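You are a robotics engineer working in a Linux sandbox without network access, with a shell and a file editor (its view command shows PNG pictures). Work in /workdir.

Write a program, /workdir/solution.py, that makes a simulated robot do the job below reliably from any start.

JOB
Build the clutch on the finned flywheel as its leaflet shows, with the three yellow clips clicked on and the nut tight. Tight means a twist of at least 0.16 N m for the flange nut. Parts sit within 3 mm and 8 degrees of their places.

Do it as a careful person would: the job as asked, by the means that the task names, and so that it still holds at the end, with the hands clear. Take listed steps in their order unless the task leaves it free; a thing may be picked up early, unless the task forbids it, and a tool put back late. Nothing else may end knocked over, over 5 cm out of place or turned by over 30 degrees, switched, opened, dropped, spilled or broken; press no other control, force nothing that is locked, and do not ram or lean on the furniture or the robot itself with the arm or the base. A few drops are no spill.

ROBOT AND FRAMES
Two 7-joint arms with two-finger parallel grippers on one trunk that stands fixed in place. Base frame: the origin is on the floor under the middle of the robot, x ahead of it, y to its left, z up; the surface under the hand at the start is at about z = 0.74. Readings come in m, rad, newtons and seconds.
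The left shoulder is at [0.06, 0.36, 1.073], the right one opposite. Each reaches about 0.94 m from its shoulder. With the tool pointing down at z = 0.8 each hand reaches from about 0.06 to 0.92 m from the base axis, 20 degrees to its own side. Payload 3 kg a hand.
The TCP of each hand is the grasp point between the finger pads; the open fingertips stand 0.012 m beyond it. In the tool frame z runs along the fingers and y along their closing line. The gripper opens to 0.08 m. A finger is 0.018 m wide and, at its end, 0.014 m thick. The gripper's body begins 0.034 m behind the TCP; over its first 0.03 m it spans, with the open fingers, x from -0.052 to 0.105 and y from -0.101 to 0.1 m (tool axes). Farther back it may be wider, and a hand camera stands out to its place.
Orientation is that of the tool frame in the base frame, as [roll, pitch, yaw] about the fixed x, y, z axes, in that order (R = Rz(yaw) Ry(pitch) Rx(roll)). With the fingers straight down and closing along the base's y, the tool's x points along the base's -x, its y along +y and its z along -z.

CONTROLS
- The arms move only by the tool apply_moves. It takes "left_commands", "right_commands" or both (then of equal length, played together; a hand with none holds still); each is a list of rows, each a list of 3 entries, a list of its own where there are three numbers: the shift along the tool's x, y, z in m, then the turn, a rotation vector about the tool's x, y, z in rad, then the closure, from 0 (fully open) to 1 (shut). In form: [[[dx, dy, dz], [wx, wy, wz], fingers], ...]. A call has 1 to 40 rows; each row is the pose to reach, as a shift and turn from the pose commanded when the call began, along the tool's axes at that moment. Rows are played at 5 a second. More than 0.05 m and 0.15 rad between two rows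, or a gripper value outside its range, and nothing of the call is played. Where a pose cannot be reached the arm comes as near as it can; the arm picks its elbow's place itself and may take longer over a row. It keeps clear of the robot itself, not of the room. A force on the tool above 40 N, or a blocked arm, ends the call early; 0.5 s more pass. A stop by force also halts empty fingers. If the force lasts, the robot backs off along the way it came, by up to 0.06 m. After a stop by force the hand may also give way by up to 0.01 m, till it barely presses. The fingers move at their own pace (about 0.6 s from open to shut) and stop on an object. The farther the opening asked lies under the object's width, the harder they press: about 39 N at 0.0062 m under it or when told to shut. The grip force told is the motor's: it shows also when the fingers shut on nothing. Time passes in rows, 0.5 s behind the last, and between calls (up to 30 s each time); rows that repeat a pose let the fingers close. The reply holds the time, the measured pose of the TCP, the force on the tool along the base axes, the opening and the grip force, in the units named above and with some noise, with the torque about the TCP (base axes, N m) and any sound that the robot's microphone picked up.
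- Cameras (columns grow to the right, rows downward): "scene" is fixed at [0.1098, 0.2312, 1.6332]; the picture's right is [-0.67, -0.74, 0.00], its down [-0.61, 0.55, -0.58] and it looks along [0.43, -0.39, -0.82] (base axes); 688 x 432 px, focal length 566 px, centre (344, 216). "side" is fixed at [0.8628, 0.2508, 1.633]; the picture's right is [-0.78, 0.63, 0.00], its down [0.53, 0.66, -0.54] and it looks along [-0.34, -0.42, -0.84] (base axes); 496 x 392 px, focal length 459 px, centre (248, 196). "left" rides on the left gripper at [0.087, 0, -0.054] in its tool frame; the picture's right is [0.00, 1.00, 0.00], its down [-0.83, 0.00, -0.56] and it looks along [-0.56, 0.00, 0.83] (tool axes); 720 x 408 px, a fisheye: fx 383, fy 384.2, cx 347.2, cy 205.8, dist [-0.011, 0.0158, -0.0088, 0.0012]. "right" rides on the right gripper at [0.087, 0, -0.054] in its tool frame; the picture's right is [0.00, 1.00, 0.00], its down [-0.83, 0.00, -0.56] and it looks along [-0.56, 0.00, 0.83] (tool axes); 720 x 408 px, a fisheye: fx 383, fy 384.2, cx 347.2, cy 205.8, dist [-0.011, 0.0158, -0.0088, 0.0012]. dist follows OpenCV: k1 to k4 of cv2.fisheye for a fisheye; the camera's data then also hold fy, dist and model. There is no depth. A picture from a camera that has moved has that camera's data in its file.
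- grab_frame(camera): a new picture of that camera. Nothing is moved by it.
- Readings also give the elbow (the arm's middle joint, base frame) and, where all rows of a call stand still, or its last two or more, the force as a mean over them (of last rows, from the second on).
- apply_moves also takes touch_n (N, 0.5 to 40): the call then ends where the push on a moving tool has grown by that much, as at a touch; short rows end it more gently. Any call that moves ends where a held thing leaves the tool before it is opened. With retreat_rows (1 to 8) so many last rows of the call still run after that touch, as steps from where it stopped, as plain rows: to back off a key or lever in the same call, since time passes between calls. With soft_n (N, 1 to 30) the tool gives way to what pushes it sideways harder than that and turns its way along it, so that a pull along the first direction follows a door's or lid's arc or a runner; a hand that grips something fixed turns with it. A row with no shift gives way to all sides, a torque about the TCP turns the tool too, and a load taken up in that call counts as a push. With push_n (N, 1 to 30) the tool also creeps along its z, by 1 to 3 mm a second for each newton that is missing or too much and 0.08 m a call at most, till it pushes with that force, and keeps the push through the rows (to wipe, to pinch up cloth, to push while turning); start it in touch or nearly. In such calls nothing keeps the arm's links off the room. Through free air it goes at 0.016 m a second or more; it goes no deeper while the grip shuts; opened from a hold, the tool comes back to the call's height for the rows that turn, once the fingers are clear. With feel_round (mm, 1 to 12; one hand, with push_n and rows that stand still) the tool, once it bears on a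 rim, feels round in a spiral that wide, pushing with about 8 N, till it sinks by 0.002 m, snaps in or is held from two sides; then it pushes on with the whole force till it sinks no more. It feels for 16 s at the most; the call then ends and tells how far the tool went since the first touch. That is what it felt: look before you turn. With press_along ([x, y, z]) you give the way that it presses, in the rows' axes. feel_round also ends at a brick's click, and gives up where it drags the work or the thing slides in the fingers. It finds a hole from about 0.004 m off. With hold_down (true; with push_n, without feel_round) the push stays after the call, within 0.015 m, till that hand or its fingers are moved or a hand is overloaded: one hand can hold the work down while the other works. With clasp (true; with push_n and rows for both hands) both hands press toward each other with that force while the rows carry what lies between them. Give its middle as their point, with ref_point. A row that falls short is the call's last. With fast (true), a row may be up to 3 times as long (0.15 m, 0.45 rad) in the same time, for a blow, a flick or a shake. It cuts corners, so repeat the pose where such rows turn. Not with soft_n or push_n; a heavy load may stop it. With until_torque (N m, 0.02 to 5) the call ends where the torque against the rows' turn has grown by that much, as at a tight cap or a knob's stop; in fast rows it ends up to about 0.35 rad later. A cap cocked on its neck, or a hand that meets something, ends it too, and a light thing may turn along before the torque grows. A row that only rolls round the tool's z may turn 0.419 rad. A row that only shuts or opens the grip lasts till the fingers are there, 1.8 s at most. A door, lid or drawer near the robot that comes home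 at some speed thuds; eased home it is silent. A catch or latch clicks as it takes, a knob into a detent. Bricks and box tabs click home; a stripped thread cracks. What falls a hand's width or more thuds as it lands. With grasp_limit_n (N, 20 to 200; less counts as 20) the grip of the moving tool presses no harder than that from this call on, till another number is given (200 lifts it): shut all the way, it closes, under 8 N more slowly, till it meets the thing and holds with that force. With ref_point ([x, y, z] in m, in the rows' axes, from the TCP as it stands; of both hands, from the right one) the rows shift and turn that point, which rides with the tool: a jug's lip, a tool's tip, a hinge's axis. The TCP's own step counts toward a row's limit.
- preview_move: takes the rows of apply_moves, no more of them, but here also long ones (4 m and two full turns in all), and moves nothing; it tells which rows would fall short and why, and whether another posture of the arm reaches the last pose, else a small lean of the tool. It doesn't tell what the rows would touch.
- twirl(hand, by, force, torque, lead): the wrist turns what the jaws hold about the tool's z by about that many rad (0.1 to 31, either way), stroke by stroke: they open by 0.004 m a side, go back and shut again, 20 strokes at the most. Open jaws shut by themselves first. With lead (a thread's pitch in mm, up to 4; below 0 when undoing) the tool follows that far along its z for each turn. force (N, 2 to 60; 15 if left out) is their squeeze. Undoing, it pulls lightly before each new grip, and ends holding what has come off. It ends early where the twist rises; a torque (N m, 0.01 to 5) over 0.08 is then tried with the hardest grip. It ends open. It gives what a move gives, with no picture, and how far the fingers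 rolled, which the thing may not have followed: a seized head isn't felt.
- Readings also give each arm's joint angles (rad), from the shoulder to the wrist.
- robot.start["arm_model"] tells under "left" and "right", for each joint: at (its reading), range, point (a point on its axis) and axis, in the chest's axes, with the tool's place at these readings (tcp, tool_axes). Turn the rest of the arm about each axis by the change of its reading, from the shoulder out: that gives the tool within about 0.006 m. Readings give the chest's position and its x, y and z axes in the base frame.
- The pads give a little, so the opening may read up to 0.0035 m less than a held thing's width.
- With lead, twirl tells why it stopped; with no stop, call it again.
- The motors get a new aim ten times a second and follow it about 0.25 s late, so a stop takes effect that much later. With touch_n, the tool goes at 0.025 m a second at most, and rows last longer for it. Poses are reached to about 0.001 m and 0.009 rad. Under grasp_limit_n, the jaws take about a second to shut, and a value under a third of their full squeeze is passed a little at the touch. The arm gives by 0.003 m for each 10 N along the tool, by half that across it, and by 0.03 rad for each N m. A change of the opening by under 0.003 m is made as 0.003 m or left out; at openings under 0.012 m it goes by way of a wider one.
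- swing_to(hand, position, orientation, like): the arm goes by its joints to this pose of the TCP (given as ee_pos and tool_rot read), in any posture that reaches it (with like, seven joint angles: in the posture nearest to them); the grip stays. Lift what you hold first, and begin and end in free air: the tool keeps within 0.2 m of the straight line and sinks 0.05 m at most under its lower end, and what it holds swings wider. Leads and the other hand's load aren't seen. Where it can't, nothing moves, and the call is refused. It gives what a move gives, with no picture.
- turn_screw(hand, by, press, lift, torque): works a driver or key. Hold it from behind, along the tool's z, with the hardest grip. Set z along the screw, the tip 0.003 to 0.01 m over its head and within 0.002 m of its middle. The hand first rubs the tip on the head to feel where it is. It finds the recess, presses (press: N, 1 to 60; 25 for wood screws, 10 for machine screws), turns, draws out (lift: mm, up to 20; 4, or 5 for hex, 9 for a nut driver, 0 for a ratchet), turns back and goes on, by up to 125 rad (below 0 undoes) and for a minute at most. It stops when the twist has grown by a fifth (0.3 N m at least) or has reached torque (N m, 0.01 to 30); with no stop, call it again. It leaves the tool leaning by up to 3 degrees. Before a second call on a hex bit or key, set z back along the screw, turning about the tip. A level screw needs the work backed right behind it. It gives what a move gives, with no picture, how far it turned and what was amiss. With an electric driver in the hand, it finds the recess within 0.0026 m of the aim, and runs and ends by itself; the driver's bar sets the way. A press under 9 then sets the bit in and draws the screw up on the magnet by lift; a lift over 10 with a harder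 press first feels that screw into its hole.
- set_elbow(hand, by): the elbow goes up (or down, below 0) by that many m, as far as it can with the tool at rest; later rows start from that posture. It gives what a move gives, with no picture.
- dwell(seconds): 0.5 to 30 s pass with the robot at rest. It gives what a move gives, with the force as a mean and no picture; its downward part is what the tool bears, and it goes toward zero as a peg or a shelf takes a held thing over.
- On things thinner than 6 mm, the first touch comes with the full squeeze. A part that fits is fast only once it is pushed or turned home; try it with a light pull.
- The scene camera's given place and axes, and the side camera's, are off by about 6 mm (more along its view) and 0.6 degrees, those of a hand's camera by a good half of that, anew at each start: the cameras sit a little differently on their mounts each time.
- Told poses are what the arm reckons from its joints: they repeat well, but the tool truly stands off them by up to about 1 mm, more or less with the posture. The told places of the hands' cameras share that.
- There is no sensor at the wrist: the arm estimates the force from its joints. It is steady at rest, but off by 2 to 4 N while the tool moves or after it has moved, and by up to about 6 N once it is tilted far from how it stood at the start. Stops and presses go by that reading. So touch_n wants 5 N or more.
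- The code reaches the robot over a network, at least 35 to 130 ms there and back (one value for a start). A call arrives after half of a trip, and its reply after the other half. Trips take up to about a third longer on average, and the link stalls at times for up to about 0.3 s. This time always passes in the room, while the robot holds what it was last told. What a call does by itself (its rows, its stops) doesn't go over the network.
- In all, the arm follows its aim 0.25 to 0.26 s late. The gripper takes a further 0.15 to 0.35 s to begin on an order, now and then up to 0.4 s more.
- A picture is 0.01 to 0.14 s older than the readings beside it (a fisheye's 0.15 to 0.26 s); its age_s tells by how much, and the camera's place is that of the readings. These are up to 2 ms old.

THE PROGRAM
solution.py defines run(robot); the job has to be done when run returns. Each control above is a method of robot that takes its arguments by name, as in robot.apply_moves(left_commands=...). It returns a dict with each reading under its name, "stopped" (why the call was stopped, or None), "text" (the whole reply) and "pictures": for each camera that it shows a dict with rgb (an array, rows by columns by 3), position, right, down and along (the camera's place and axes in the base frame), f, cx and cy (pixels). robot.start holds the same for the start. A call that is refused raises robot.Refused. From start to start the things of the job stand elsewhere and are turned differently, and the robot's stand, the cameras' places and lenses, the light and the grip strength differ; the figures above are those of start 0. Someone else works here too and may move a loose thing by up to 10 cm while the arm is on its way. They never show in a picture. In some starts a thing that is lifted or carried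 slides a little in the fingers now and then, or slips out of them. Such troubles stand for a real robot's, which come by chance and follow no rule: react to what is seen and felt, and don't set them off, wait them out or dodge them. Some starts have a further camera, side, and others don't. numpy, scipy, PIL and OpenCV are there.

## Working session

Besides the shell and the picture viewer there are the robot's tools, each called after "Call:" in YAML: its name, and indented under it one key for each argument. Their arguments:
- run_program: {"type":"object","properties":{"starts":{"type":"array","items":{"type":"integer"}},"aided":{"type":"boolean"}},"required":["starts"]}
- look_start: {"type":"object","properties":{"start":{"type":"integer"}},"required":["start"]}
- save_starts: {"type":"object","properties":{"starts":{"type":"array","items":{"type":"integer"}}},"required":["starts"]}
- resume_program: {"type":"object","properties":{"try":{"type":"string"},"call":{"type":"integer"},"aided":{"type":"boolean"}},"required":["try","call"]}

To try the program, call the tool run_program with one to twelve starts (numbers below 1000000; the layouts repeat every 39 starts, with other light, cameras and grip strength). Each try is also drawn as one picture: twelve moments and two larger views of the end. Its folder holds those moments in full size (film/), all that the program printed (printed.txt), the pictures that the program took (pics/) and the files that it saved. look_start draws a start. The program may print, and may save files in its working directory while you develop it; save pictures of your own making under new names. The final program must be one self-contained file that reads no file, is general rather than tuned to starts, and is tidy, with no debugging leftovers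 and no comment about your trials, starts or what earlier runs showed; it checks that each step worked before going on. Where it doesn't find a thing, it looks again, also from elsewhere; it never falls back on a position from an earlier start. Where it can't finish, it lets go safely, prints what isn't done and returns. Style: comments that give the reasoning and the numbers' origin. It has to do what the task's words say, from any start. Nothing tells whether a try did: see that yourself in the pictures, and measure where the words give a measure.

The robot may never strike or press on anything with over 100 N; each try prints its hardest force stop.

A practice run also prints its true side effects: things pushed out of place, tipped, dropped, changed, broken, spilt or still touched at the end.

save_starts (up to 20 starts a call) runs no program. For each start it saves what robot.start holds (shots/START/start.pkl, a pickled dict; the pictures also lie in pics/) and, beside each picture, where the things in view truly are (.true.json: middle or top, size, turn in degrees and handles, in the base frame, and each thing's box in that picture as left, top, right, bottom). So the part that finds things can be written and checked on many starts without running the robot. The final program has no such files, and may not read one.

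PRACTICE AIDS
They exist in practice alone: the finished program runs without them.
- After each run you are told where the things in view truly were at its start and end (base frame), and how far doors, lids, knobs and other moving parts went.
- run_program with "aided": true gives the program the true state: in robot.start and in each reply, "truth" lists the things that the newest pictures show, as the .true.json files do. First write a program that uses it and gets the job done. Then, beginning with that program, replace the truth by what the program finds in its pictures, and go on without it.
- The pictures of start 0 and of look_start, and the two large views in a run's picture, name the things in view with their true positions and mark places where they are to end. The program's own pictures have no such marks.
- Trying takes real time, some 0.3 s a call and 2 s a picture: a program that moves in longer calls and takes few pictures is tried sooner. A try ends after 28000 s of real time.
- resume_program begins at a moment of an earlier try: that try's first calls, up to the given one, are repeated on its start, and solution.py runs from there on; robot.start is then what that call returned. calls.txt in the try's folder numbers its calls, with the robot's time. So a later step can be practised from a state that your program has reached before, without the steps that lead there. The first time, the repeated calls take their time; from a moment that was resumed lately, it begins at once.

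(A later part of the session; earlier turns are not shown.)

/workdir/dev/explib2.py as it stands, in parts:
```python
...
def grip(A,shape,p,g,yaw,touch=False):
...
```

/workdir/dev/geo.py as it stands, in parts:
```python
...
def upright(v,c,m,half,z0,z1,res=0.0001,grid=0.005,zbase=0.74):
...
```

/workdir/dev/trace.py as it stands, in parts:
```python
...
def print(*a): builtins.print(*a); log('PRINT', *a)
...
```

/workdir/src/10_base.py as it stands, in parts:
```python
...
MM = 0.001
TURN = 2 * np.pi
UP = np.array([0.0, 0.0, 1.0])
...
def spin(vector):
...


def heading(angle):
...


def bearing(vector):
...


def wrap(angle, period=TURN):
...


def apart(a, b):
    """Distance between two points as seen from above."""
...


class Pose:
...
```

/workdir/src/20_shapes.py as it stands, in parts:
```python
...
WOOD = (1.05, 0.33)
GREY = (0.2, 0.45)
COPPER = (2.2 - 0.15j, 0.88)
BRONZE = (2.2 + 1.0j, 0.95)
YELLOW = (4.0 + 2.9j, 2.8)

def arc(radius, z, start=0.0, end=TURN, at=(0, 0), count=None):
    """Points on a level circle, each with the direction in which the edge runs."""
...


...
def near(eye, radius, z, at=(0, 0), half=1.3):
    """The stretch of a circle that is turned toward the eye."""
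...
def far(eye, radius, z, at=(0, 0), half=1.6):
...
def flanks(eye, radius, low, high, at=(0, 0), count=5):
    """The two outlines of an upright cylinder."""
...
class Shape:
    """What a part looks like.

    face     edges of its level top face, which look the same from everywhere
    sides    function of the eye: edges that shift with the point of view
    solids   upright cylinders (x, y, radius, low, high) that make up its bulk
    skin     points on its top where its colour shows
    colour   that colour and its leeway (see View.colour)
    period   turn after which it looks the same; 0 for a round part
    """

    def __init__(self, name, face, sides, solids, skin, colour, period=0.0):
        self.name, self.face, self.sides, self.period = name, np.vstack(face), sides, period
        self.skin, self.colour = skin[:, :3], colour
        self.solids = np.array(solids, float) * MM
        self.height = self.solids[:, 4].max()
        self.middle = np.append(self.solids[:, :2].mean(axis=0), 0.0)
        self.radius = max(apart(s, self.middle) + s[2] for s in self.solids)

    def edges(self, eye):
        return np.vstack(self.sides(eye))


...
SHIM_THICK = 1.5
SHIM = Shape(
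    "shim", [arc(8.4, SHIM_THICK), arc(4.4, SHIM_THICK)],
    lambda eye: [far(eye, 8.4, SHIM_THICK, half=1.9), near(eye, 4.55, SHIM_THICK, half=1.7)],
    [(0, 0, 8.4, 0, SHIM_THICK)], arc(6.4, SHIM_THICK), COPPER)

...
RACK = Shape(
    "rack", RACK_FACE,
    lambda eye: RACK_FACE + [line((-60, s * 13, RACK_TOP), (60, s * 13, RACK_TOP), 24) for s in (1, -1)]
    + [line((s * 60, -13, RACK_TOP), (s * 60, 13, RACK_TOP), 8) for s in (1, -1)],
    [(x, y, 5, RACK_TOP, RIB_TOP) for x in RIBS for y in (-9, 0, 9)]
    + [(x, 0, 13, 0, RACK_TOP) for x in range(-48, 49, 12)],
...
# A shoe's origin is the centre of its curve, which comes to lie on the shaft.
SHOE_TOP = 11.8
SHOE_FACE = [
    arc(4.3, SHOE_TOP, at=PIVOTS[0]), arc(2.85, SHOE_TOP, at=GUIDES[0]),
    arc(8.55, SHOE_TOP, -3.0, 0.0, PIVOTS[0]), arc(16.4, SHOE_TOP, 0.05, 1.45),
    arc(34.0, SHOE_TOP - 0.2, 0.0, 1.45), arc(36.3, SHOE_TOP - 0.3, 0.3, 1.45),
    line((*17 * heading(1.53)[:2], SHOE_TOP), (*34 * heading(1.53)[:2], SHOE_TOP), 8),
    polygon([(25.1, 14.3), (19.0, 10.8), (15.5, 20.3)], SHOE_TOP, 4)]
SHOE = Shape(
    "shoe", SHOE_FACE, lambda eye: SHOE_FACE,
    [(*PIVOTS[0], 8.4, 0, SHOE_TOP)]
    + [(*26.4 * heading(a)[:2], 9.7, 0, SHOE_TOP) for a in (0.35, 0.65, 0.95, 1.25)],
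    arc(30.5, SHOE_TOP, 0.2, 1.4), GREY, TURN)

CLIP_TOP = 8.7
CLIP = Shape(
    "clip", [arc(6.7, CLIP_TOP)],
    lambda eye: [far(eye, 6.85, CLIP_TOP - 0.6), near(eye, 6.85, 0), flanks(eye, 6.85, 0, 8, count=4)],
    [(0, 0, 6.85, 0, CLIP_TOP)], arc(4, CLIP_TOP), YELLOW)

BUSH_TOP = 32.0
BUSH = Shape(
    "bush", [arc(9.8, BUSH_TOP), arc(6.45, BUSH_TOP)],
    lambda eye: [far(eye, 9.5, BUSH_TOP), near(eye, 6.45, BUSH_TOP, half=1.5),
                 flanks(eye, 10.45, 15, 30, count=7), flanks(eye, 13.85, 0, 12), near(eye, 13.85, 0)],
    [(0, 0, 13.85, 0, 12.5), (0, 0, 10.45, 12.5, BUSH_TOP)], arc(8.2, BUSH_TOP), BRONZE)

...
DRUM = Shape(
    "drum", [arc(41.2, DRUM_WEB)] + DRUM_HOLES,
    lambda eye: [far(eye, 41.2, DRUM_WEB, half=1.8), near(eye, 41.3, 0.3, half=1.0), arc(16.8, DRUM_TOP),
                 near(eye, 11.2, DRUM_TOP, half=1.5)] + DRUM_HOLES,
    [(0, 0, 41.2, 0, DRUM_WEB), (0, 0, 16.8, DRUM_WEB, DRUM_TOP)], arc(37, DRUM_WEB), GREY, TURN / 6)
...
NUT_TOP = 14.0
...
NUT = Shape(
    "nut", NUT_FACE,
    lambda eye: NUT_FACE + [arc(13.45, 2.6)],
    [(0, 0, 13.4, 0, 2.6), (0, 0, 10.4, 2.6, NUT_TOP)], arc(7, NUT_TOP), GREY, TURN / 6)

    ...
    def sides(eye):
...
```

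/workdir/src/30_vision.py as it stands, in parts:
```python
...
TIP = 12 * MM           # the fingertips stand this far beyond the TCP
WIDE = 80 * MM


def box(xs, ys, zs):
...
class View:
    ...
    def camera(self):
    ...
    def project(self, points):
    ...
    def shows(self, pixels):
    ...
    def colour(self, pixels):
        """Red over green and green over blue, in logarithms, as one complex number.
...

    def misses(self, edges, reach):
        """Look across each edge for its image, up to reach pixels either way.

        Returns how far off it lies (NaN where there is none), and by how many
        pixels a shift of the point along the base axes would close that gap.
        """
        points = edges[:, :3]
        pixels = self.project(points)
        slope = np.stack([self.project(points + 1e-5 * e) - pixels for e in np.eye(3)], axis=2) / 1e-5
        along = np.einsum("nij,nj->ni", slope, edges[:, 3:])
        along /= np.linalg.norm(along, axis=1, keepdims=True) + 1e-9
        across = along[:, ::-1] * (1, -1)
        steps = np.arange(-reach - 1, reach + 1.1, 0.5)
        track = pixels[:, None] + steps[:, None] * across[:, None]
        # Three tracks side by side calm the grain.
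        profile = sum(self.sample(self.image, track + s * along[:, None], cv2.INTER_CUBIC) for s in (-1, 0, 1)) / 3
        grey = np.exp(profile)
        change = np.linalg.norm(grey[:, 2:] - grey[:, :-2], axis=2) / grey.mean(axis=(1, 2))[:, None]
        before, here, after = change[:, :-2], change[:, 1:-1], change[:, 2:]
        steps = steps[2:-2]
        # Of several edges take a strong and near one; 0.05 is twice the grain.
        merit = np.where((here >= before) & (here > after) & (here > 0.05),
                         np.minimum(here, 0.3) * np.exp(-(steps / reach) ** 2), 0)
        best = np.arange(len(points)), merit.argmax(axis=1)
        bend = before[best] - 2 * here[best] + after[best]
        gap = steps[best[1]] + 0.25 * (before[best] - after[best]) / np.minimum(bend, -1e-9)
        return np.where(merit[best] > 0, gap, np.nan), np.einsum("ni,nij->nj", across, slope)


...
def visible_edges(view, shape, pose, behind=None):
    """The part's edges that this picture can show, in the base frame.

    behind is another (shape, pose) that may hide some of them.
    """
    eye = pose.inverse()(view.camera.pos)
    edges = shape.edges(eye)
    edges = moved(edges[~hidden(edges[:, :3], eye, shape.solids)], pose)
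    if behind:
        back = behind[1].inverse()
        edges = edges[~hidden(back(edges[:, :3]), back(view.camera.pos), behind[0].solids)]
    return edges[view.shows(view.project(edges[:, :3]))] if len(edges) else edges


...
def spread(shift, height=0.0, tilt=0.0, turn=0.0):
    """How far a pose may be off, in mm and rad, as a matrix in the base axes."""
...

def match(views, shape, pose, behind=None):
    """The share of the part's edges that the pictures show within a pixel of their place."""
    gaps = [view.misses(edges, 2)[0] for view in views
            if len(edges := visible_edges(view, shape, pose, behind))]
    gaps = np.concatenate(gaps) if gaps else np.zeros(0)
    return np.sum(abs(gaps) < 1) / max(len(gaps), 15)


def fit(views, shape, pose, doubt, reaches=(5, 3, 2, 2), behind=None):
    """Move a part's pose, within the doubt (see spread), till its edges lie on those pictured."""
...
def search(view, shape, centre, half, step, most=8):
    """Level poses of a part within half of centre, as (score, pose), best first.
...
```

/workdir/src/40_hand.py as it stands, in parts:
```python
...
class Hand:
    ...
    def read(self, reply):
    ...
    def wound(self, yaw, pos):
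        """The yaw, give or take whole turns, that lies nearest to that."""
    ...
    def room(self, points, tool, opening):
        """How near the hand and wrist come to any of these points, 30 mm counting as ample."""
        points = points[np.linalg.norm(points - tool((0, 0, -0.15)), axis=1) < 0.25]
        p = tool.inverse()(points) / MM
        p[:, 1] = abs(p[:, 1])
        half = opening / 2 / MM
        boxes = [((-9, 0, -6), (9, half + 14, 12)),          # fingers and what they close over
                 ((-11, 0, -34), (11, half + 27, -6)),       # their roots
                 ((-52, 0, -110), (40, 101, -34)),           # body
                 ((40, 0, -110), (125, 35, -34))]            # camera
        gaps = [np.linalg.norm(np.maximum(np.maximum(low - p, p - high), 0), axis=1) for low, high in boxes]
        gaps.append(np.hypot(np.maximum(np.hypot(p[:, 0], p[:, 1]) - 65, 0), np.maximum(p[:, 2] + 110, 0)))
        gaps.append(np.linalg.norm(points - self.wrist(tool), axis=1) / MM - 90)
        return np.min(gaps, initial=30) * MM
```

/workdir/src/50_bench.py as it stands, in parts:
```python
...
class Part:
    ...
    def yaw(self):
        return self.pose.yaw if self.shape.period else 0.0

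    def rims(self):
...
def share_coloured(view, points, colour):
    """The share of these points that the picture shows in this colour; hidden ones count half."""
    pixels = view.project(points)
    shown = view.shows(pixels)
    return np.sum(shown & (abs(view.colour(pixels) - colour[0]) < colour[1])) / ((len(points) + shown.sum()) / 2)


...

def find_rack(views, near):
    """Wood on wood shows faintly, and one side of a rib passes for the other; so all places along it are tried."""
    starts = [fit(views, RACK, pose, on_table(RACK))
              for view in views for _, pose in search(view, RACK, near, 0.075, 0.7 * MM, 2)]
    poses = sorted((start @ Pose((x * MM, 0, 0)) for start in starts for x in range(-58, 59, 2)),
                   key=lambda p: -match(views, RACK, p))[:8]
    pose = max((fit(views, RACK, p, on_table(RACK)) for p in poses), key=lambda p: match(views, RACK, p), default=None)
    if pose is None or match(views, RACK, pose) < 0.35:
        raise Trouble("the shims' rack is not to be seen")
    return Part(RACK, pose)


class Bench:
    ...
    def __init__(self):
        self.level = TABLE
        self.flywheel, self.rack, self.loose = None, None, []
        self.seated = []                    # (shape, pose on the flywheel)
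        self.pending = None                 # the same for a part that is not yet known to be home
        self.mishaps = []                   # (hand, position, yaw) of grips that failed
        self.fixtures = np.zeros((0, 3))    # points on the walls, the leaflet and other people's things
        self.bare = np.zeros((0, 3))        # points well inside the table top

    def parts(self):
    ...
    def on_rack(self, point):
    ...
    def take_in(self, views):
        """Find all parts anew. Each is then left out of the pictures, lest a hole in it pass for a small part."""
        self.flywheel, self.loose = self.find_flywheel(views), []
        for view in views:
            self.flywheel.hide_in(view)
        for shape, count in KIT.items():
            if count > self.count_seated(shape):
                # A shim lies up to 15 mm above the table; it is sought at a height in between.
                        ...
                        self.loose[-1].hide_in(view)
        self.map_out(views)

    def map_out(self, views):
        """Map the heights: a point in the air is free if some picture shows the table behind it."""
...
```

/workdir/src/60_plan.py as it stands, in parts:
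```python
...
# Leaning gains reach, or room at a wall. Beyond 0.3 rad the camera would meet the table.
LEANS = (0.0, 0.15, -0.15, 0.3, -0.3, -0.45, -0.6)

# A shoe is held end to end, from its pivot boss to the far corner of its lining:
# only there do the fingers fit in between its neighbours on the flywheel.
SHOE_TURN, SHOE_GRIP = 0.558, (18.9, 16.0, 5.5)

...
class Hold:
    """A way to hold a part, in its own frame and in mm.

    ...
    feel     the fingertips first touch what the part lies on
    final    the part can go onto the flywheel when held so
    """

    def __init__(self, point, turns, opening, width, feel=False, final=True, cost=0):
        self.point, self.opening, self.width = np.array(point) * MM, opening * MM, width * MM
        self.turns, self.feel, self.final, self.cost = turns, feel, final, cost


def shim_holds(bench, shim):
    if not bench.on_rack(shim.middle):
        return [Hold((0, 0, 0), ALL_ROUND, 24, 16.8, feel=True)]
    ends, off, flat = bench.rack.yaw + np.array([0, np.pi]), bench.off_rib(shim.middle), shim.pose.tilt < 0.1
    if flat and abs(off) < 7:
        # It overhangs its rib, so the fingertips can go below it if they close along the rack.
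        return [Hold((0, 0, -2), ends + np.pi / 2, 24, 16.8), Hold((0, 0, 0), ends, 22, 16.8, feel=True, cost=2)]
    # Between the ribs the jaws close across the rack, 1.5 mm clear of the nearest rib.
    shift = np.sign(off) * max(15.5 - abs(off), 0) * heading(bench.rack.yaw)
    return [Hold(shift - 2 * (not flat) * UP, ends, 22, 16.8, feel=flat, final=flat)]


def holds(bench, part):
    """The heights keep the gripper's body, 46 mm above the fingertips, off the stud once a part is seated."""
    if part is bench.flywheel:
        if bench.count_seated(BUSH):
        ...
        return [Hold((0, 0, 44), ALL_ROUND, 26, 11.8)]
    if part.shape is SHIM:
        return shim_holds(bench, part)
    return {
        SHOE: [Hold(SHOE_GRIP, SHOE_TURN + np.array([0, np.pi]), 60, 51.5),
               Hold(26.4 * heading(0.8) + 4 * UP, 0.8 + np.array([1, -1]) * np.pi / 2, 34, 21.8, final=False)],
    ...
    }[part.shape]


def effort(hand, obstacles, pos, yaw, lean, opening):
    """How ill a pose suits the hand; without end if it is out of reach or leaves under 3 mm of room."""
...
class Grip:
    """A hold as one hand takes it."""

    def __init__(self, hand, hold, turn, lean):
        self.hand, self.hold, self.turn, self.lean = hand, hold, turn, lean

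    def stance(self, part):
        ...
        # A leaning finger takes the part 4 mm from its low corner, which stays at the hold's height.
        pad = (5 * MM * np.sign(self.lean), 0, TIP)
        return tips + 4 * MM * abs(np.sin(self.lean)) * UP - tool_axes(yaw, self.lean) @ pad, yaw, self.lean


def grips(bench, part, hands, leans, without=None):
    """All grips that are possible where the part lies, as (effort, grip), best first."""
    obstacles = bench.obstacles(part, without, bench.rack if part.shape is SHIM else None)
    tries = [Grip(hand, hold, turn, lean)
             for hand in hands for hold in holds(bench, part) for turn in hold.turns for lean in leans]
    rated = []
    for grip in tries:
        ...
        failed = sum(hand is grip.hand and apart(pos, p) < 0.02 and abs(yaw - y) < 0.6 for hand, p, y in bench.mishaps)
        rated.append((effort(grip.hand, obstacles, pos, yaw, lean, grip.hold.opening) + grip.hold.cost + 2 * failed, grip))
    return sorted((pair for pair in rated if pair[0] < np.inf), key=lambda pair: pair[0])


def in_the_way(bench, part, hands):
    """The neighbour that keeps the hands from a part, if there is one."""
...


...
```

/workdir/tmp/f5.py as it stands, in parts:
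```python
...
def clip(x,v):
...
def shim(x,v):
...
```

```bash
cd /workdir; cat runs/03[23]_start*/log.txt | grep 'locate ->' | python3 -c "
import sys,re,collections,numpy as np
d=collections.defaultdict(list)
for l in sys.stdin:
    m=re.search(r'locate -> (\w+) .* m([\d.]+)',l); d[m[1]].append(float(m[2]))
for k,v in d.items(): print(k,len(v),np.sort(v)[:8],np.median(v))
"
python3 - <<'E'
def sub(f,a,b):
    s=open(f).read(); assert s.count(a)==1,(f,a,s.count(a)); open(f,'w').write(s.replace(a,b))
S='src/20_shapes.py'
sub(S,'''COPPER = (2.2 - 0.15j, 0.88)
BRONZE = (2.2 + 1.0j, 0.95)
YELLOW = (4.0 + 2.9j, 2.8)''','''COPPER = (2.05 - 0.15j, 0.73)
BRONZE = (1.8 + 0.8j, 0.7)
YELLOW = (3.0 + 2.0j, 1.5)''')
sub(S,'''    period   turn after which it looks the same; 0 for a round part
    """

    def __init__(self, name, face, sides, solids, skin, colour, period=0.0):
        self.name, self.face, self.sides, self.period = name, np.vstack(face), sides, period
        self.skin, self.colour = skin[:, :3], colour
''','''    period   turn after which it looks the same; 0 for a round part
    under    further edges, which show when it lies on its side or on its head
    """

    def __init__(self, name, face, sides, solids, skin, colour, period=0.0, under=()):
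        self.name, self.face, self.sides, self.period = name, np.vstack(face), sides, period
        self.skin, self.colour, self.under = skin[:, :3], colour, list(under)
''')
sub(S,'''    def edges(self, eye):
        return np.vstack(self.sides(eye))
''','''    def edges(self, eye, upright=True):
        return np.vstack(self.sides(eye) + self.under * (not upright))
''')
sub(S,'''    [(0, 0, 8.4, 0, SHIM_THICK)], arc(6.4, SHIM_THICK), COPPER)''','''    [(0, 0, 8.4, 0, SHIM_THICK)], arc(6.4, SHIM_THICK), COPPER)''')
sub(S,'''    arc(30.5, SHOE_TOP, 0.2, 1.4), GREY, TURN)''','''    arc(30.5, SHOE_TOP, 0.2, 1.4), GREY, TURN, [edges * (1, 1, 0, 1, 1, 1) for edges in SHOE_FACE[:-1]])''')
sub(S,'''    lambda eye: [far(eye, 6.85, CLIP_TOP - 0.6), near(eye, 6.85, 0), flanks(eye, 6.85, 0, 8, count=4)],
    [(0, 0, 6.85, 0, CLIP_TOP)], arc(4, CLIP_TOP), YELLOW)''','''    lambda eye: [far(eye, 6.55, 8.5, half=1.3), near(eye, 6.85, 0), flanks(eye, 6.85, 0, 8, count=4)],
    [(0, 0, 6.85, 0, CLIP_TOP)], arc(4, CLIP_TOP), YELLOW, under=[arc(6.85, 0), arc(6.55, 8.5), arc(3.9, 0)])''')
sub(S,'''arc(8.2, BUSH_TOP), BRONZE)''','''arc(8.2, BUSH_TOP), BRONZE,
    under=[arc(13.85, 0), arc(6.45, 0), arc(13.85, 12.5), arc(9.8, BUSH_TOP)])''')
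sub(S,'''arc(7, NUT_TOP), GREY, TURN / 6)''','''arc(7, NUT_TOP), GREY, TURN / 6,
    [arc(13.45, 0), arc(4.2, 0)])''')
V='src/30_vision.py'
sub(V,'edges = shape.edges(eye)\n','edges = shape.edges(eye, pose.tilt < UPRIGHT)\n')
sub(V,'WIDE = 80 * MM\n','WIDE = 80 * MM\nUPRIGHT = 0.25          # a part that is tilted by more has fallen over, or leans on something\n')
sub(V,'''    def misses(self''','''    def tinted(self, pixels, colour):
        """Whether the pixels are of this colour. Shade deepens a strong one, which does not count against it."""
        (tint, leeway), seen = colour, self.colour(pixels)
        if abs(tint) > 1.5:
            seen /= np.maximum(abs(seen / tint), 1)
        return self.shows(pixels) & (abs(seen - tint) < leeway)

    def misses(self''')
sub(V,'''def match(views, shape, pose, behind=None):
    """The share of the part's edges that the pictures show within a pixel of their place."""
    gaps = [view.misses(edges, 2)[0] for view in views
            if len(edges := visible_edges(view, shape, pose, behind))]
    gaps = np.concatenate(gaps) if gaps else np.zeros(0)
    return np.sum(abs(gaps) < 1) / max(len(gaps), 15)
''','''def hits(views, shape, pose, behind=None):
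    """For each point on the part's edges, whether the pictures show it within a pixel of its place."""
    return np.concatenate([[]] + [abs(view.misses(edges, 2)[0]) < 1 for view in views
                                  if len(edges := visible_edges(view, shape, pose, behind))])


def match(views, shape, pose, behind=None):
    """The share of the edges that are where they should be; it takes 15 points for a full score."""
    found = hits(views, shape, pose, behind)
    return found.sum() / max(len(found), 15)
''')
B='src/50_bench.py'
sub(B,'''    shown = view.shows(pixels)
    return np.sum(shown & (abs(view.colour(pixels) - colour[0]) < colour[1])) / ((len(points) + shown.sum()) / 2)
''','''    return view.tinted(pixels, colour).sum() / ((len(points) + view.shows(pixels).sum()) / 2)
''')
sub(B,'''        return self.pose.yaw if self.shape.period else 0.0
''','''        return self.pose.yaw if self.shape.period and not self.fallen else 0.0

    @property
    def fallen(self):
        return self.pose.tilt > UPRIGHT
''')
sub(B,'''def find_rack(''','''def odd_spots(views, centre, half, cell, known):
    """Places where something of a part's size, but none of the known parts, hides the wood; nearest first."""
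    offsets = np.arange(-half, half, cell)
    grid = centre + np.stack(np.meshgrid(offsets, offsets, 4 * MM), axis=-1)[:, :, 0]
    shown = wood = 0
    for view in views:
        pixels = view.project(grid)
        shown, wood = shown + view.shows(pixels), wood + view.tinted(pixels, WOOD)
    odd = (shown > 1) & (wood == 0)
    for part in known:
        odd &= np.linalg.norm((grid - part.middle)[..., :2], axis=2) > part.shape.radius * (part.shape is not RACK)
    labels, count = ndimage.label(odd)
    patches = [grid[labels == i + 1] for i in range(count)]
    # A shim on its edge hides 25 square mm, the drum 5300.
    spots = [patch.mean(axis=0) - 4 * MM * UP for patch in patches if 15 < len(patch) * (cell / MM) ** 2 < 8000]
    return sorted(spots, key=lambda spot: apart(spot, centre))


def find_any_way(views, shape, spot):
    """The pose of a part that lies at this spot, whichever way up, and how well it fits."""
    tilts = (0, 0.5, 1.0, 1.5) if shape is SHIM else (0, 0.6, 1.57, 1.85, np.pi, -1.57)
    poses = []
    for tilt in tilts:
        for yaw in np.arange(24 if shape.period or 0 < tilt < np.pi else 1) * TURN / 24:
            # The shoe is tilted about its length; for the other parts one axis is as good as another.
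            part = Part(shape, Pose(axes=spin(yaw * UP) @ spin(tilt * heading(SHOE_TURN + np.pi / 2))))
            low, high = part.rims().min(axis=0), part.rims().max(axis=0)
            start = Pose(spot - (low + high * (1, 1, 0)) / (2, 2, 1), part.pose.axes)
            poses.append(fit(views, shape, start, spread(4, 1.5, 0.12, 0.15), (14, 9, 5, 3, 2)))
    # Of two attitudes with the same outline, the one that also explains the holes wins.
    pose = max(poses, key=lambda p: np.sum(hits(views, shape, p) - 0.5))
    return pose, match(views, shape, pose)


def find_rack(''')
sub(B,'''        self.mishaps = []  ''','''        self.spots = []                     # places where something unknown lies
        self.mishaps = []  ''')
sub(B,'''        self.map_out(views)
''','''        self.spots = odd_spots(views, np.array([0.65, -0.08, self.level]), 0.42, 2.5 * MM, self.parts())
        self.map_out(views)
''')
P='src/60_plan.py'
sub(P,'''SHOE_TURN, SHOE_GRIP = 0.558, (18.9, 16.0, 5.5)''','''SHOE_GRIP = (20.6, 17.05, 5.5)''')
sub(S,'''SHOE_TOP = 11.8
''','''SHOE_TOP = 11.8
SHOE_TURN = 0.558       # the direction square to its length
''')
sub(P,'''LEANS = (0.0, 0.15, -0.15, 0.3, -0.3, -0.45, -0.6)
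''','''LEANS = (0.0, 0.15, -0.15, 0.3, -0.3, -0.45, -0.6)
# With the fingertips 2 mm over the table, the camera stays 5 mm clear of it at the one and the body at the other.
LEAN_RANGE = (-0.82, 0.4)
''')
sub(P,'''    final    the part can go onto the flywheel when held so
    """

    def __init__(self, point, turns, opening, width, feel=False, final=True, cost=0):
        self.point, self.opening, self.width = np.array(point) * MM, opening * MM, width * MM
        self.turns, self.feel, self.final, self.cost = turns, feel, final, cost
''','''    final    the part can go onto the flywheel when held so
    rights   the change of the tool's lean that would bring a fallen part upright
    """

    def __init__(self, point, turns, opening, width, feel=False, final=True, cost=0, rights=0.0):
        self.point, self.opening, self.width = np.array(point) * MM, opening * MM, width * MM
        self.turns, self.feel, self.final, self.cost, self.rights = turns, feel, final, cost, rights


def fallen_holds(bench, part):
    """The jaws close along a level line across the part, so that a change of lean rolls it toward upright."""
    centre, width = {SHIM: ((0, 0, 0.8), 16.8), SHOE: (SHOE_GRIP, 51.5), CLIP: ((0, 0, 4.3), 13.7),
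                     BUSH: ((0, 0, 10), 27.7), DRUM: ((0, 0, 33), 34), NUT: ((0, 0, 4), 26.9)}[part.shape]
    point, axis = part.pose(np.array(centre) * MM), part.pose.axes[:, 2]
    point[2] = max(point[2] - 7 * MM, bench.level + 2 * MM)
    if part.shape is SHOE:
        yaws = bearing(part.pose.axes @ heading(SHOE_TURN + np.pi / 2)) + np.array([0.5, -0.5]) * np.pi
    else:
        yaws = ALL_ROUND if part.pose.tilt > 2.9 else bearing(axis) + np.array([0, np.pi])
    # A part on its head could go either way; it is always rolled away from the camera.
    return [Hold((point - part.pose.pos) / MM, [yaw], width + 10, width, final=False,
                 rights=wrap(np.arctan2(axis @ heading(yaw), axis[2]) + 0.25) - 0.25) for yaw in yaws]
''')
sub(P,'''    if not bench.on_rack(shim.middle):
        return [Hold((0, 0, 0), ALL_ROUND, 24, 16.8, feel=True)]
    ends''','''    ends''')
sub(P,'''    if part.shape is SHIM:
        return shim_holds(bench, part)
    return {
''','''    if part.shape is SHIM and bench.on_rack(part.middle):
        return rack_holds(bench, part)
    if part.fallen:
        return fallen_holds(bench, part)
    return {
        SHIM: [Hold((0, 0, 0), ALL_ROUND, 24, 16.8, feel=True)],
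''')
sub(P,'def shim_holds','def rack_holds')
sub(P,'''    def __init__(self, hand, hold, turn, lean):
        self.hand, self.hold, self.turn, self.lean = hand, hold, turn, lean
''','''    def __init__(self, hand, hold, turn, lean, aside):
        self.hand, self.hold, self.turn, self.lean = hand, hold, turn, lean
        self.aside = aside              # how far from the middle of the pads the part is taken
        self.last_lean = np.clip(lean + hold.rights, *LEAN_RANGE)      # the lean at which it is put down
''')
sub(P,'''        pad = (5 * MM * np.sign(self.lean), 0, TIP)
''','''        pad = (5 * MM * np.sign(self.lean) + self.aside, 0, TIP)
''')
sub(P,'''    obstacles = bench.obstacles(part, without, bench.rack if part.shape is SHIM else None)
    tries = [Grip(hand, hold, turn, lean)
             for hand in hands for hold in holds(bench, part) for turn in hold.turns for lean in leans]
''','''    racked = part.shape is SHIM and bench.on_rack(part.middle)
    obstacles = bench.obstacles(part, without, bench.rack if racked else None)
    # A part that is narrower than a finger and touches something else can only be taken by the pads' edge.
    asides = (0, 5.5 * MM, -5.5 * MM) if part.shape in (SHIM, CLIP) and not racked else (0,)
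    if part.fallen and not racked and len(leans) > 1:
        leans = (*leans, LEAN_RANGE[1])
    tries = [Grip(hand, hold, turn, lean, aside) for hand in hands for hold in holds(bench, part)
             for turn in hold.turns for lean in leans for aside in (asides[:1] if lean else asides)]
''')
sub(P,'''        rated.append((effort(grip.hand, obstacles, pos, yaw, lean, grip.hold.opening) + grip.hold.cost + 2 * failed, grip))
''','''        cost = grip.hold.cost + 2 * failed + 2.5 * bool(grip.aside)
        if grip.hold.rights:
            cost += 15 * abs(lean + grip.hold.rights - grip.last_lean) + 5 * abs(grip.last_lean)
        rated.append((cost + effort(grip.hand, obstacles, pos, yaw, lean, grip.hold.opening), grip))
''')
sub(P,'''def in_the_way(''','''def viewpoints(bench, hand, place):
    """Up to three stances from which the hand's camera sees a place, each from another side."""
    tries = [(place + 0.11 * UP - back * heading(yaw), hand.wound(yaw, place), lean)
             for yaw in ALL_ROUND for back, lean in ((0, 0.0), (-0.03, -0.3), (0.07, 0.3))]
    rated = [(effort(hand, bench.fixtures, *stance, WIDE), stance) for stance in tries]
    stances = []
    for cost, stance in sorted(rated, key=lambda pair: pair[0]):
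        if cost < np.inf and all(abs(wrap(stance[1] - other[1])) > 1.2 for other in stances):
            stances.append(stance)
    return sorted(stances[:3], key=lambda stance: stance[1])


def in_the_way(''')
H='src/40_hand.py'
sub(H,'''                 ((40, 0, -110), (125, 35, -34))]            # camera
''','''                 ((40, 0, -64), (105, 35, -34)),             # camera
                 ((40, 0, -110), (125, 35, -64))]
''')
E
sed -n 1,215p src/70_job.py > /dev/null; grep -n 'def ' src/70_job.py
```

```text
flywheel 55 [0.68 0.7  0.7  0.73 0.74 0.75 0.76 0.77] 0.8
shim 33 [0.94 0.94 0.97 0.97 0.97 0.97 1.   1.  ] 1.0
shoe 44 [0.57 0.58 0.59 0.59 0.6  0.61 0.62 0.91] 0.99
clip 7 [0.91 0.91 0.97 0.97 0.97 1.   1.  ] 0.97
bush 1 [0.82] 0.82
drum 1 [0.97] 0.97
nut 1 [0.95] 0.95
10:    def __init__(self, part, grip, held):
13:    def hang(self, lean):
18:    def tcp_for(self, place, yaw, lean=0.0, point=(0, 0, 0)):
23:def back_to(height, pos, yaw, lean):
32:    def __init__(self, robot):
37:    def free_height(self, hand):
41:    def go(self, hand, pos, yaw=None, lean=None, **options):
45:    def check(self, hand, pos):
50:    def check_load(self, hand):
55:    def rise(self, hand, height=None):
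60:    def route(self, hand, end):
66:        def room(tool):
69:        def least_room(route):
79:    def travel(self, hand, pos, yaw, lean=0.0):
88:    def park(self, hand):
93:    def use(self, hand):
98:    def survey(self):
116:    def look_at_shims(self):
133:    def locate(self, view, part):
147:    def examine(self, part, grip):
161:    def take(self, part, grip):
193:    def measure_load(self, hand, view):
205:    def put_down(self, hand, near, suits=lambda part: True):
229:    def release(self, hand, opening):
246:    def __init__(self, robot):
250:    def build(self):
272:    def let_go(self):
287:    def staging(self):
291:    def prepare(self):
318:    def suits_flywheel(self, flywheel):
323:    def fetch(self, part, near, suits):
335:    def mount(self, shape):
367:    def measure_flywheel(self, view):
374:    def line_up(self, seat):
403:    def lower(self, pos, pace=0.002, touch_n=6):
409:    def drop_shim(self, goal):
414:    def lower_shoe(self, goal):
419:    def click_clip(self, goal):
430:    def lower_bush(self, goal):
438:    def lower_drum(self, goal):
447:    def start_nut(self, goal):
454:    def find_on_seat(self, shape, seat):
468:    def make_sure(self, shape, seat):
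497:    def screw_down(self, nut, seat):
522:    def pull_tight(self, idle):
538:def run(robot):
```

```bash
cd /workdir && wc -l src/*.py && cat src/10_base.py src/20_shapes.py
```

```text
   77 src/10_base.py
  210 src/20_shapes.py
  286 src/30_vision.py
  169 src/40_hand.py
  222 src/50_bench.py
  201 src/60_plan.py
  552 src/70_job.py
 1717 total
import cv2
import numpy as np
from scipy import fft, ndimage, spatial
from scipy.spatial.transform import Rotation

MM = 0.001
TURN = 2 * np.pi
UP = np.array([0.0, 0.0, 1.0])


class Trouble(Exception):
    """A step did not work out; the text says what was seen or felt."""


# ---------------------------------------------------------------------------
# Frames
# ---------------------------------------------------------------------------

def spin(vector):
    return Rotation.from_rotvec(vector).as_matrix()


def heading(angle):
    return np.array([np.cos(angle), np.sin(angle), 0.0])


def bearing(vector):
    return np.arctan2(vector[1], vector[0])


def wrap(angle, period=TURN):
    return (angle + period / 2) % period - period / 2


def apart(a, b):
    """Distance between two points as seen from above."""
    return np.hypot(a[0] - b[0], a[1] - b[1])


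class Pose:
    def __init__(self, pos=(0, 0, 0), axes=np.eye(3)):
        self.pos = np.array(pos, float)
        self.axes = axes

    @classmethod
    def flat(cls, pos, yaw=0.0):
        return cls(pos, spin(yaw * UP))

    def __call__(self, points):
        return np.asarray(points, float) @ self.axes.T + self.pos

    def __matmul__(self, other):
        return Pose(self(other.pos), self.axes @ other.axes)

    def inverse(self):
        return Pose(-self.pos @ self.axes, self.axes.T)

    def nudged(self, step):
        """Shifted by step[:3] and turned about its own origin by step[3:]."""
        return Pose(self.pos + step[:3], spin(step[3:]) @ self.axes)

    @property
    def yaw(self):
        return bearing(self.axes[:, 0])

    @property
    def tilt(self):
        return np.arccos(np.clip(self.axes[2, 2], -1, 1))


def tool_axes(yaw, lean=0.0):
    """Fingers down. At yaw 0 the camera is on the robot's side and looks ahead.

    A lean turns the tool about its closing line; above 0 it lowers the camera.
    """
    return spin(yaw * UP) @ spin([0, -lean, 0]) @ np.diag([-1.0, 1.0, -1.0])


# ---------------------------------------------------------------------------
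# The parts. Sizes are in mm, measured in calibrated pictures of the kit; a
# part's origin is in the middle of its underside.
# ---------------------------------------------------------------------------

RING = 25.35            # radius on which the flywheel's pins stand
GUIDE = 1.257           # from a pivot pin anticlockwise to its shoe's guide pin
DISC_TOP = 20.0
PIVOT_TOP = 39.6
COLLAR_TOP = 30.0
SHAFT_TOP = 60.0
STUD_TOP = 72.5
DRUM_SEAT = 22.0
THIRDS = np.arange(3) * TURN / 3

# Colours as multiples of the table's own, each with the leeway that shade and glare call for.
WOOD = (1.05, 0.33)
GREY = (0.2, 0.45)
COPPER = (2.05 - 0.15j, 0.73)
BRONZE = (1.8 + 0.8j, 0.7)
YELLOW = (3.0 + 2.0j, 1.5)


def arc(radius, z, start=0.0, end=TURN, at=(0, 0), count=None):
    """Points on a level circle, each with the direction in which the edge runs."""
    count = count or int(np.clip(radius * abs(end - start) / 1.5, 8, 60))
    a = start + (np.arange(count) + 0.5) * (end - start) / count
    c, s, o = np.cos(a), np.sin(a), np.zeros(count)
    return np.c_[(at[0] + radius * c) * MM, (at[1] + radius * s) * MM, o + z * MM, -s, c, o]


def line(a, b, count=5):
    a, b = np.array(a, float), np.array(b, float)
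    along = (b - a) / np.linalg.norm(b - a)
    points = a + np.linspace(0.15, 0.85, count)[:, None] * (b - a)
    return np.c_[points * MM, np.tile(along, (count, 1))]


def polygon(corners, z, count=5):
    return np.vstack([line((*a[:2], z), (*b[:2], z), count)
                      for a, b in zip(corners, np.roll(corners, 1, axis=0))])


def facing(eye, at=(0, 0)):
    return bearing(eye[:2] / MM - np.asarray(at)[:2])


def near(eye, radius, z, at=(0, 0), half=1.3):
    """The stretch of a circle that is turned toward the eye."""
    a = facing(eye, at)
    return arc(radius, z, a - half, a + half, at)


def far(eye, radius, z, at=(0, 0), half=1.6):
    a = facing(eye, at) + np.pi
    return arc(radius, z, a - half, a + half, at)


def flanks(eye, radius, low, high, at=(0, 0), count=5):
    """The two outlines of an upright cylinder."""
    half = np.arccos(min(1.0, radius / max(apart(eye / MM, at), 1e-6)))
    feet = [np.asarray(at)[:2] + radius * heading(facing(eye, at) + s * half)[:2] for s in (1, -1)]
    return np.vstack([line((*foot, low), (*foot, high), count) for foot in feet])


def moved(edges, pose):
    return np.c_[pose(edges[:, :3]), edges[:, 3:] @ pose.axes.T]


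class Shape:
    """What a part looks like.

    face     edges of its level top face, which look the same from everywhere
    sides    function of the eye: edges that shift with the point of view
    solids   upright cylinders (x, y, radius, low, high) that make up its bulk
    skin     points on its top where its colour shows
    colour   that colour and its leeway (see View.colour)
    period   turn after which it looks the same; 0 for a round part
    under    further edges, which show when it lies on its side or on its head
    """

    def __init__(self, name, face, sides, solids, skin, colour, period=0.0, under=()):
        self.name, self.face, self.sides, self.period = name, np.vstack(face), sides, period
        self.skin, self.colour, self.under = skin[:, :3], colour, list(under)
        self.solids = np.array(solids, float) * MM
        self.height = self.solids[:, 4].max()
        self.middle = np.append(self.solids[:, :2].mean(axis=0), 0.0)
        self.radius = max(apart(s, self.middle) + s[2] for s in self.solids)

    def edges(self, eye, upright=True):
        return np.vstack(self.sides(eye) + self.under * (not upright))


def hidden(points, eye, solids):
    """Which of the points lie behind one of the cylinders."""
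    ray = eye - points
    x, y, radius, low, high = solids.T[:, :, None]
    rise = np.where(abs(ray[:, 2]) < 1e-6, 1e-6, ray[:, 2])
    ends = np.sort([(low - points[:, 2]) / rise, (high - 0.3 * MM - points[:, 2]) / rise], axis=0)
    first, last = np.maximum(ends[0], 0), np.minimum(ends[1], 1)
    dx, dy = x - points[:, 0], y - points[:, 1]
    s = (dx * ray[:, 0] + dy * ray[:, 1]) / (ray[:, 0] ** 2 + ray[:, 1] ** 2 + 1e-12)
    s = np.clip(s, first, last)
    miss = np.hypot(dx - s * ray[:, 0], dy - s * ray[:, 1])
    # The 0.3 mm keep a cylinder from hiding its own outline.
    return ((first < last) & (miss < radius - 0.3 * MM)).any(axis=0)


PIVOTS = [RING * heading(a)[:2] for a in THIRDS]
GUIDES = [RING * heading(a + GUIDE)[:2] for a in THIRDS]


def disc_sides(eye):
    return [far(eye, 50.5, 19.6, half=2.0), near(eye, 50.9, 18.9, half=1.0), near(eye, 51, 4.0, half=0.8)]


def flywheel_sides(eye):
    edges = disc_sides(eye) + [near(eye, 12.8, DISC_TOP), far(eye, 12.85, 29.55),
                               flanks(eye, 5.85, 36, 59, count=9), flanks(eye, 3.95, 63, 71)]
    for pivot, guide in zip(PIVOTS, GUIDES):
        edges += [flanks(eye, 3.9, 21, 38, pivot, 8), far(eye, 2.6, PIVOT_TOP, pivot, 1.0)[::2],
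                  flanks(eye, 1.85, 23, 30, guide, 3)]
    return edges


# What shows of the flywheel whatever is on it: its rim, beside a bulk as large as the drum.
DISC = Shape("flywheel", [arc(50, 19.8)], disc_sides,
             [(0, 0, 50.8, 0, 19.0), (0, 0, 41, 20, 46)], arc(46, DISC_TOP), GREY)
FLYWHEEL = Shape(
    "flywheel", [DISC.face], flywheel_sides,
    [(0, 0, 50.8, 0, 19.0), (0, 0, 12.7, 20, 30), (0, 0, 5.9, 30, SHAFT_TOP), (0, 0, 4, 60, STUD_TOP)]
    + [(*p, 3.9, 20, 38.5) for p in PIVOTS] + [(*g, 1.9, 20, 31) for g in GUIDES],
    DISC.skin, GREY, TURN / 3)

SHIM_THICK = 1.5
SHIM = Shape(
    "shim", [arc(8.4, SHIM_THICK), arc(4.4, SHIM_THICK)],
    lambda eye: [far(eye, 8.4, SHIM_THICK, half=1.9), near(eye, 4.55, SHIM_THICK, half=1.7)],
    [(0, 0, 8.4, 0, SHIM_THICK)], arc(6.4, SHIM_THICK), COPPER)

# The shims lie on the ribs of a wooden rack, or have slid off them. Its x axis runs along it.
RIBS, RIB_TOP, RACK_TOP = (-46, 0, 46), 15.0, 6.0
RACK_FACE = [polygon([(x - 5, -13), (x + 5, -13), (x + 5, 13), (x - 5, 13)], RIB_TOP) for x in RIBS]
RACK = Shape(
    "rack", RACK_FACE,
    lambda eye: RACK_FACE + [line((-60, s * 13, RACK_TOP), (60, s * 13, RACK_TOP), 24) for s in (1, -1)]
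    + [line((s * 60, -13, RACK_TOP), (s * 60, 13, RACK_TOP), 8) for s in (1, -1)],
    [(x, y, 5, RACK_TOP, RIB_TOP) for x in RIBS for y in (-9, 0, 9)]
    + [(x, 0, 13, 0, RACK_TOP) for x in range(-48, 49, 12)],
    line((-60, 0, RACK_TOP), (60, 0, RACK_TOP), 24), (1.2, 0.5), np.pi)

# A shoe's origin is the centre of its curve, which comes to lie on the shaft.
SHOE_TOP = 11.8
SHOE_TURN = 0.558       # the direction square to its length
SHOE_FACE = [
    arc(4.3, SHOE_TOP, at=PIVOTS[0]), arc(2.85, SHOE_TOP, at=GUIDES[0]),
    arc(8.55, SHOE_TOP, -3.0, 0.0, PIVOTS[0]), arc(16.4, SHOE_TOP, 0.05, 1.45),
    arc(34.0, SHOE_TOP - 0.2, 0.0, 1.45), arc(36.3, SHOE_TOP - 0.3, 0.3, 1.45),
    line((*17 * heading(1.53)[:2], SHOE_TOP), (*34 * heading(1.53)[:2], SHOE_TOP), 8),
    polygon([(25.1, 14.3), (19.0, 10.8), (15.5, 20.3)], SHOE_TOP, 4)]
SHOE = Shape(
    "shoe", SHOE_FACE, lambda eye: SHOE_FACE,
    [(*PIVOTS[0], 8.4, 0, SHOE_TOP)]
    + [(*26.4 * heading(a)[:2], 9.7, 0, SHOE_TOP) for a in (0.35, 0.65, 0.95, 1.25)],
    arc(30.5, SHOE_TOP, 0.2, 1.4), GREY, TURN, [edges * (1, 1, 0, 1, 1, 1) for edges in SHOE_FACE[:-1]])

CLIP_TOP = 8.7
CLIP = Shape(
    "clip", [arc(6.7, CLIP_TOP)],
    lambda eye: [far(eye, 6.55, 8.5, half=1.3), near(eye, 6.85, 0), flanks(eye, 6.85, 0, 8, count=4)],
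    [(0, 0, 6.85, 0, CLIP_TOP)], arc(4, CLIP_TOP), YELLOW, under=[arc(6.85, 0), arc(6.55, 8.5), arc(3.9, 0)])

BUSH_TOP = 32.0
BUSH = Shape(
    "bush", [arc(9.8, BUSH_TOP), arc(6.45, BUSH_TOP)],
    lambda eye: [far(eye, 9.5, BUSH_TOP), near(eye, 6.45, BUSH_TOP, half=1.5),
                 flanks(eye, 10.45, 15, 30, count=7), flanks(eye, 13.85, 0, 12), near(eye, 13.85, 0)],
    [(0, 0, 13.85, 0, 12.5), (0, 0, 10.45, 12.5, BUSH_TOP)], arc(8.2, BUSH_TOP), BRONZE,
    under=[arc(13.85, 0), arc(6.45, 0), arc(13.85, 12.5), arc(9.8, BUSH_TOP)])

DRUM_WEB, DRUM_TOP = 23.7, 39.1
DRUM_HOLES = [arc(5.4, DRUM_WEB, at=27.8 * heading(a), count=10) for a in np.arange(6) * TURN / 6]
DRUM = Shape(
    "drum", [arc(41.2, DRUM_WEB)] + DRUM_HOLES,
    lambda eye: [far(eye, 41.2, DRUM_WEB, half=1.8), near(eye, 41.3, 0.3, half=1.0), arc(16.8, DRUM_TOP),
                 near(eye, 11.2, DRUM_TOP, half=1.5)] + DRUM_HOLES,
    [(0, 0, 41.2, 0, DRUM_WEB), (0, 0, 16.8, DRUM_WEB, DRUM_TOP)], arc(37, DRUM_WEB), GREY, TURN / 6)

# The nut's x axis is square to a pair of its flats, 19 mm apart.
NUT_TOP = 14.0
NUT_FACE = [polygon([11.0 * heading((k + 0.5) * TURN / 6) for k in range(6)], NUT_TOP), arc(4.2, NUT_TOP)]
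NUT = Shape(
    "nut", NUT_FACE,
    lambda eye: NUT_FACE + [arc(13.45, 2.6)],
    [(0, 0, 13.4, 0, 2.6), (0, 0, 10.4, 2.6, NUT_TOP)], arc(7, NUT_TOP), GREY, TURN / 6,
    [arc(13.45, 0), arc(4.2, 0)])


def assembly(seated, pending=None):
    """The flywheel with these (shape, seat) pairs on it, as one shape. A pending one only hides things."""
    def sides(eye):
        return flywheel_sides(eye) + [moved(shape.edges(seat.inverse()(eye)), seat) for shape, seat in seated]

    solids = [FLYWHEEL.solids] + [
        np.c_[seat(shape.solids[:, :3] * (1, 1, 0))[:, :2], shape.solids[:, 2], shape.solids[:, 3:] + seat.pos[2]]
        for shape, seat in seated + [pending] * bool(pending)]
    whole = Shape("flywheel", [DISC.face], sides, np.vstack(solids) / MM, DISC.skin, GREY, TURN / 3)
    whole.middle, whole.radius = DISC.middle, DISC.radius
    return whole
```

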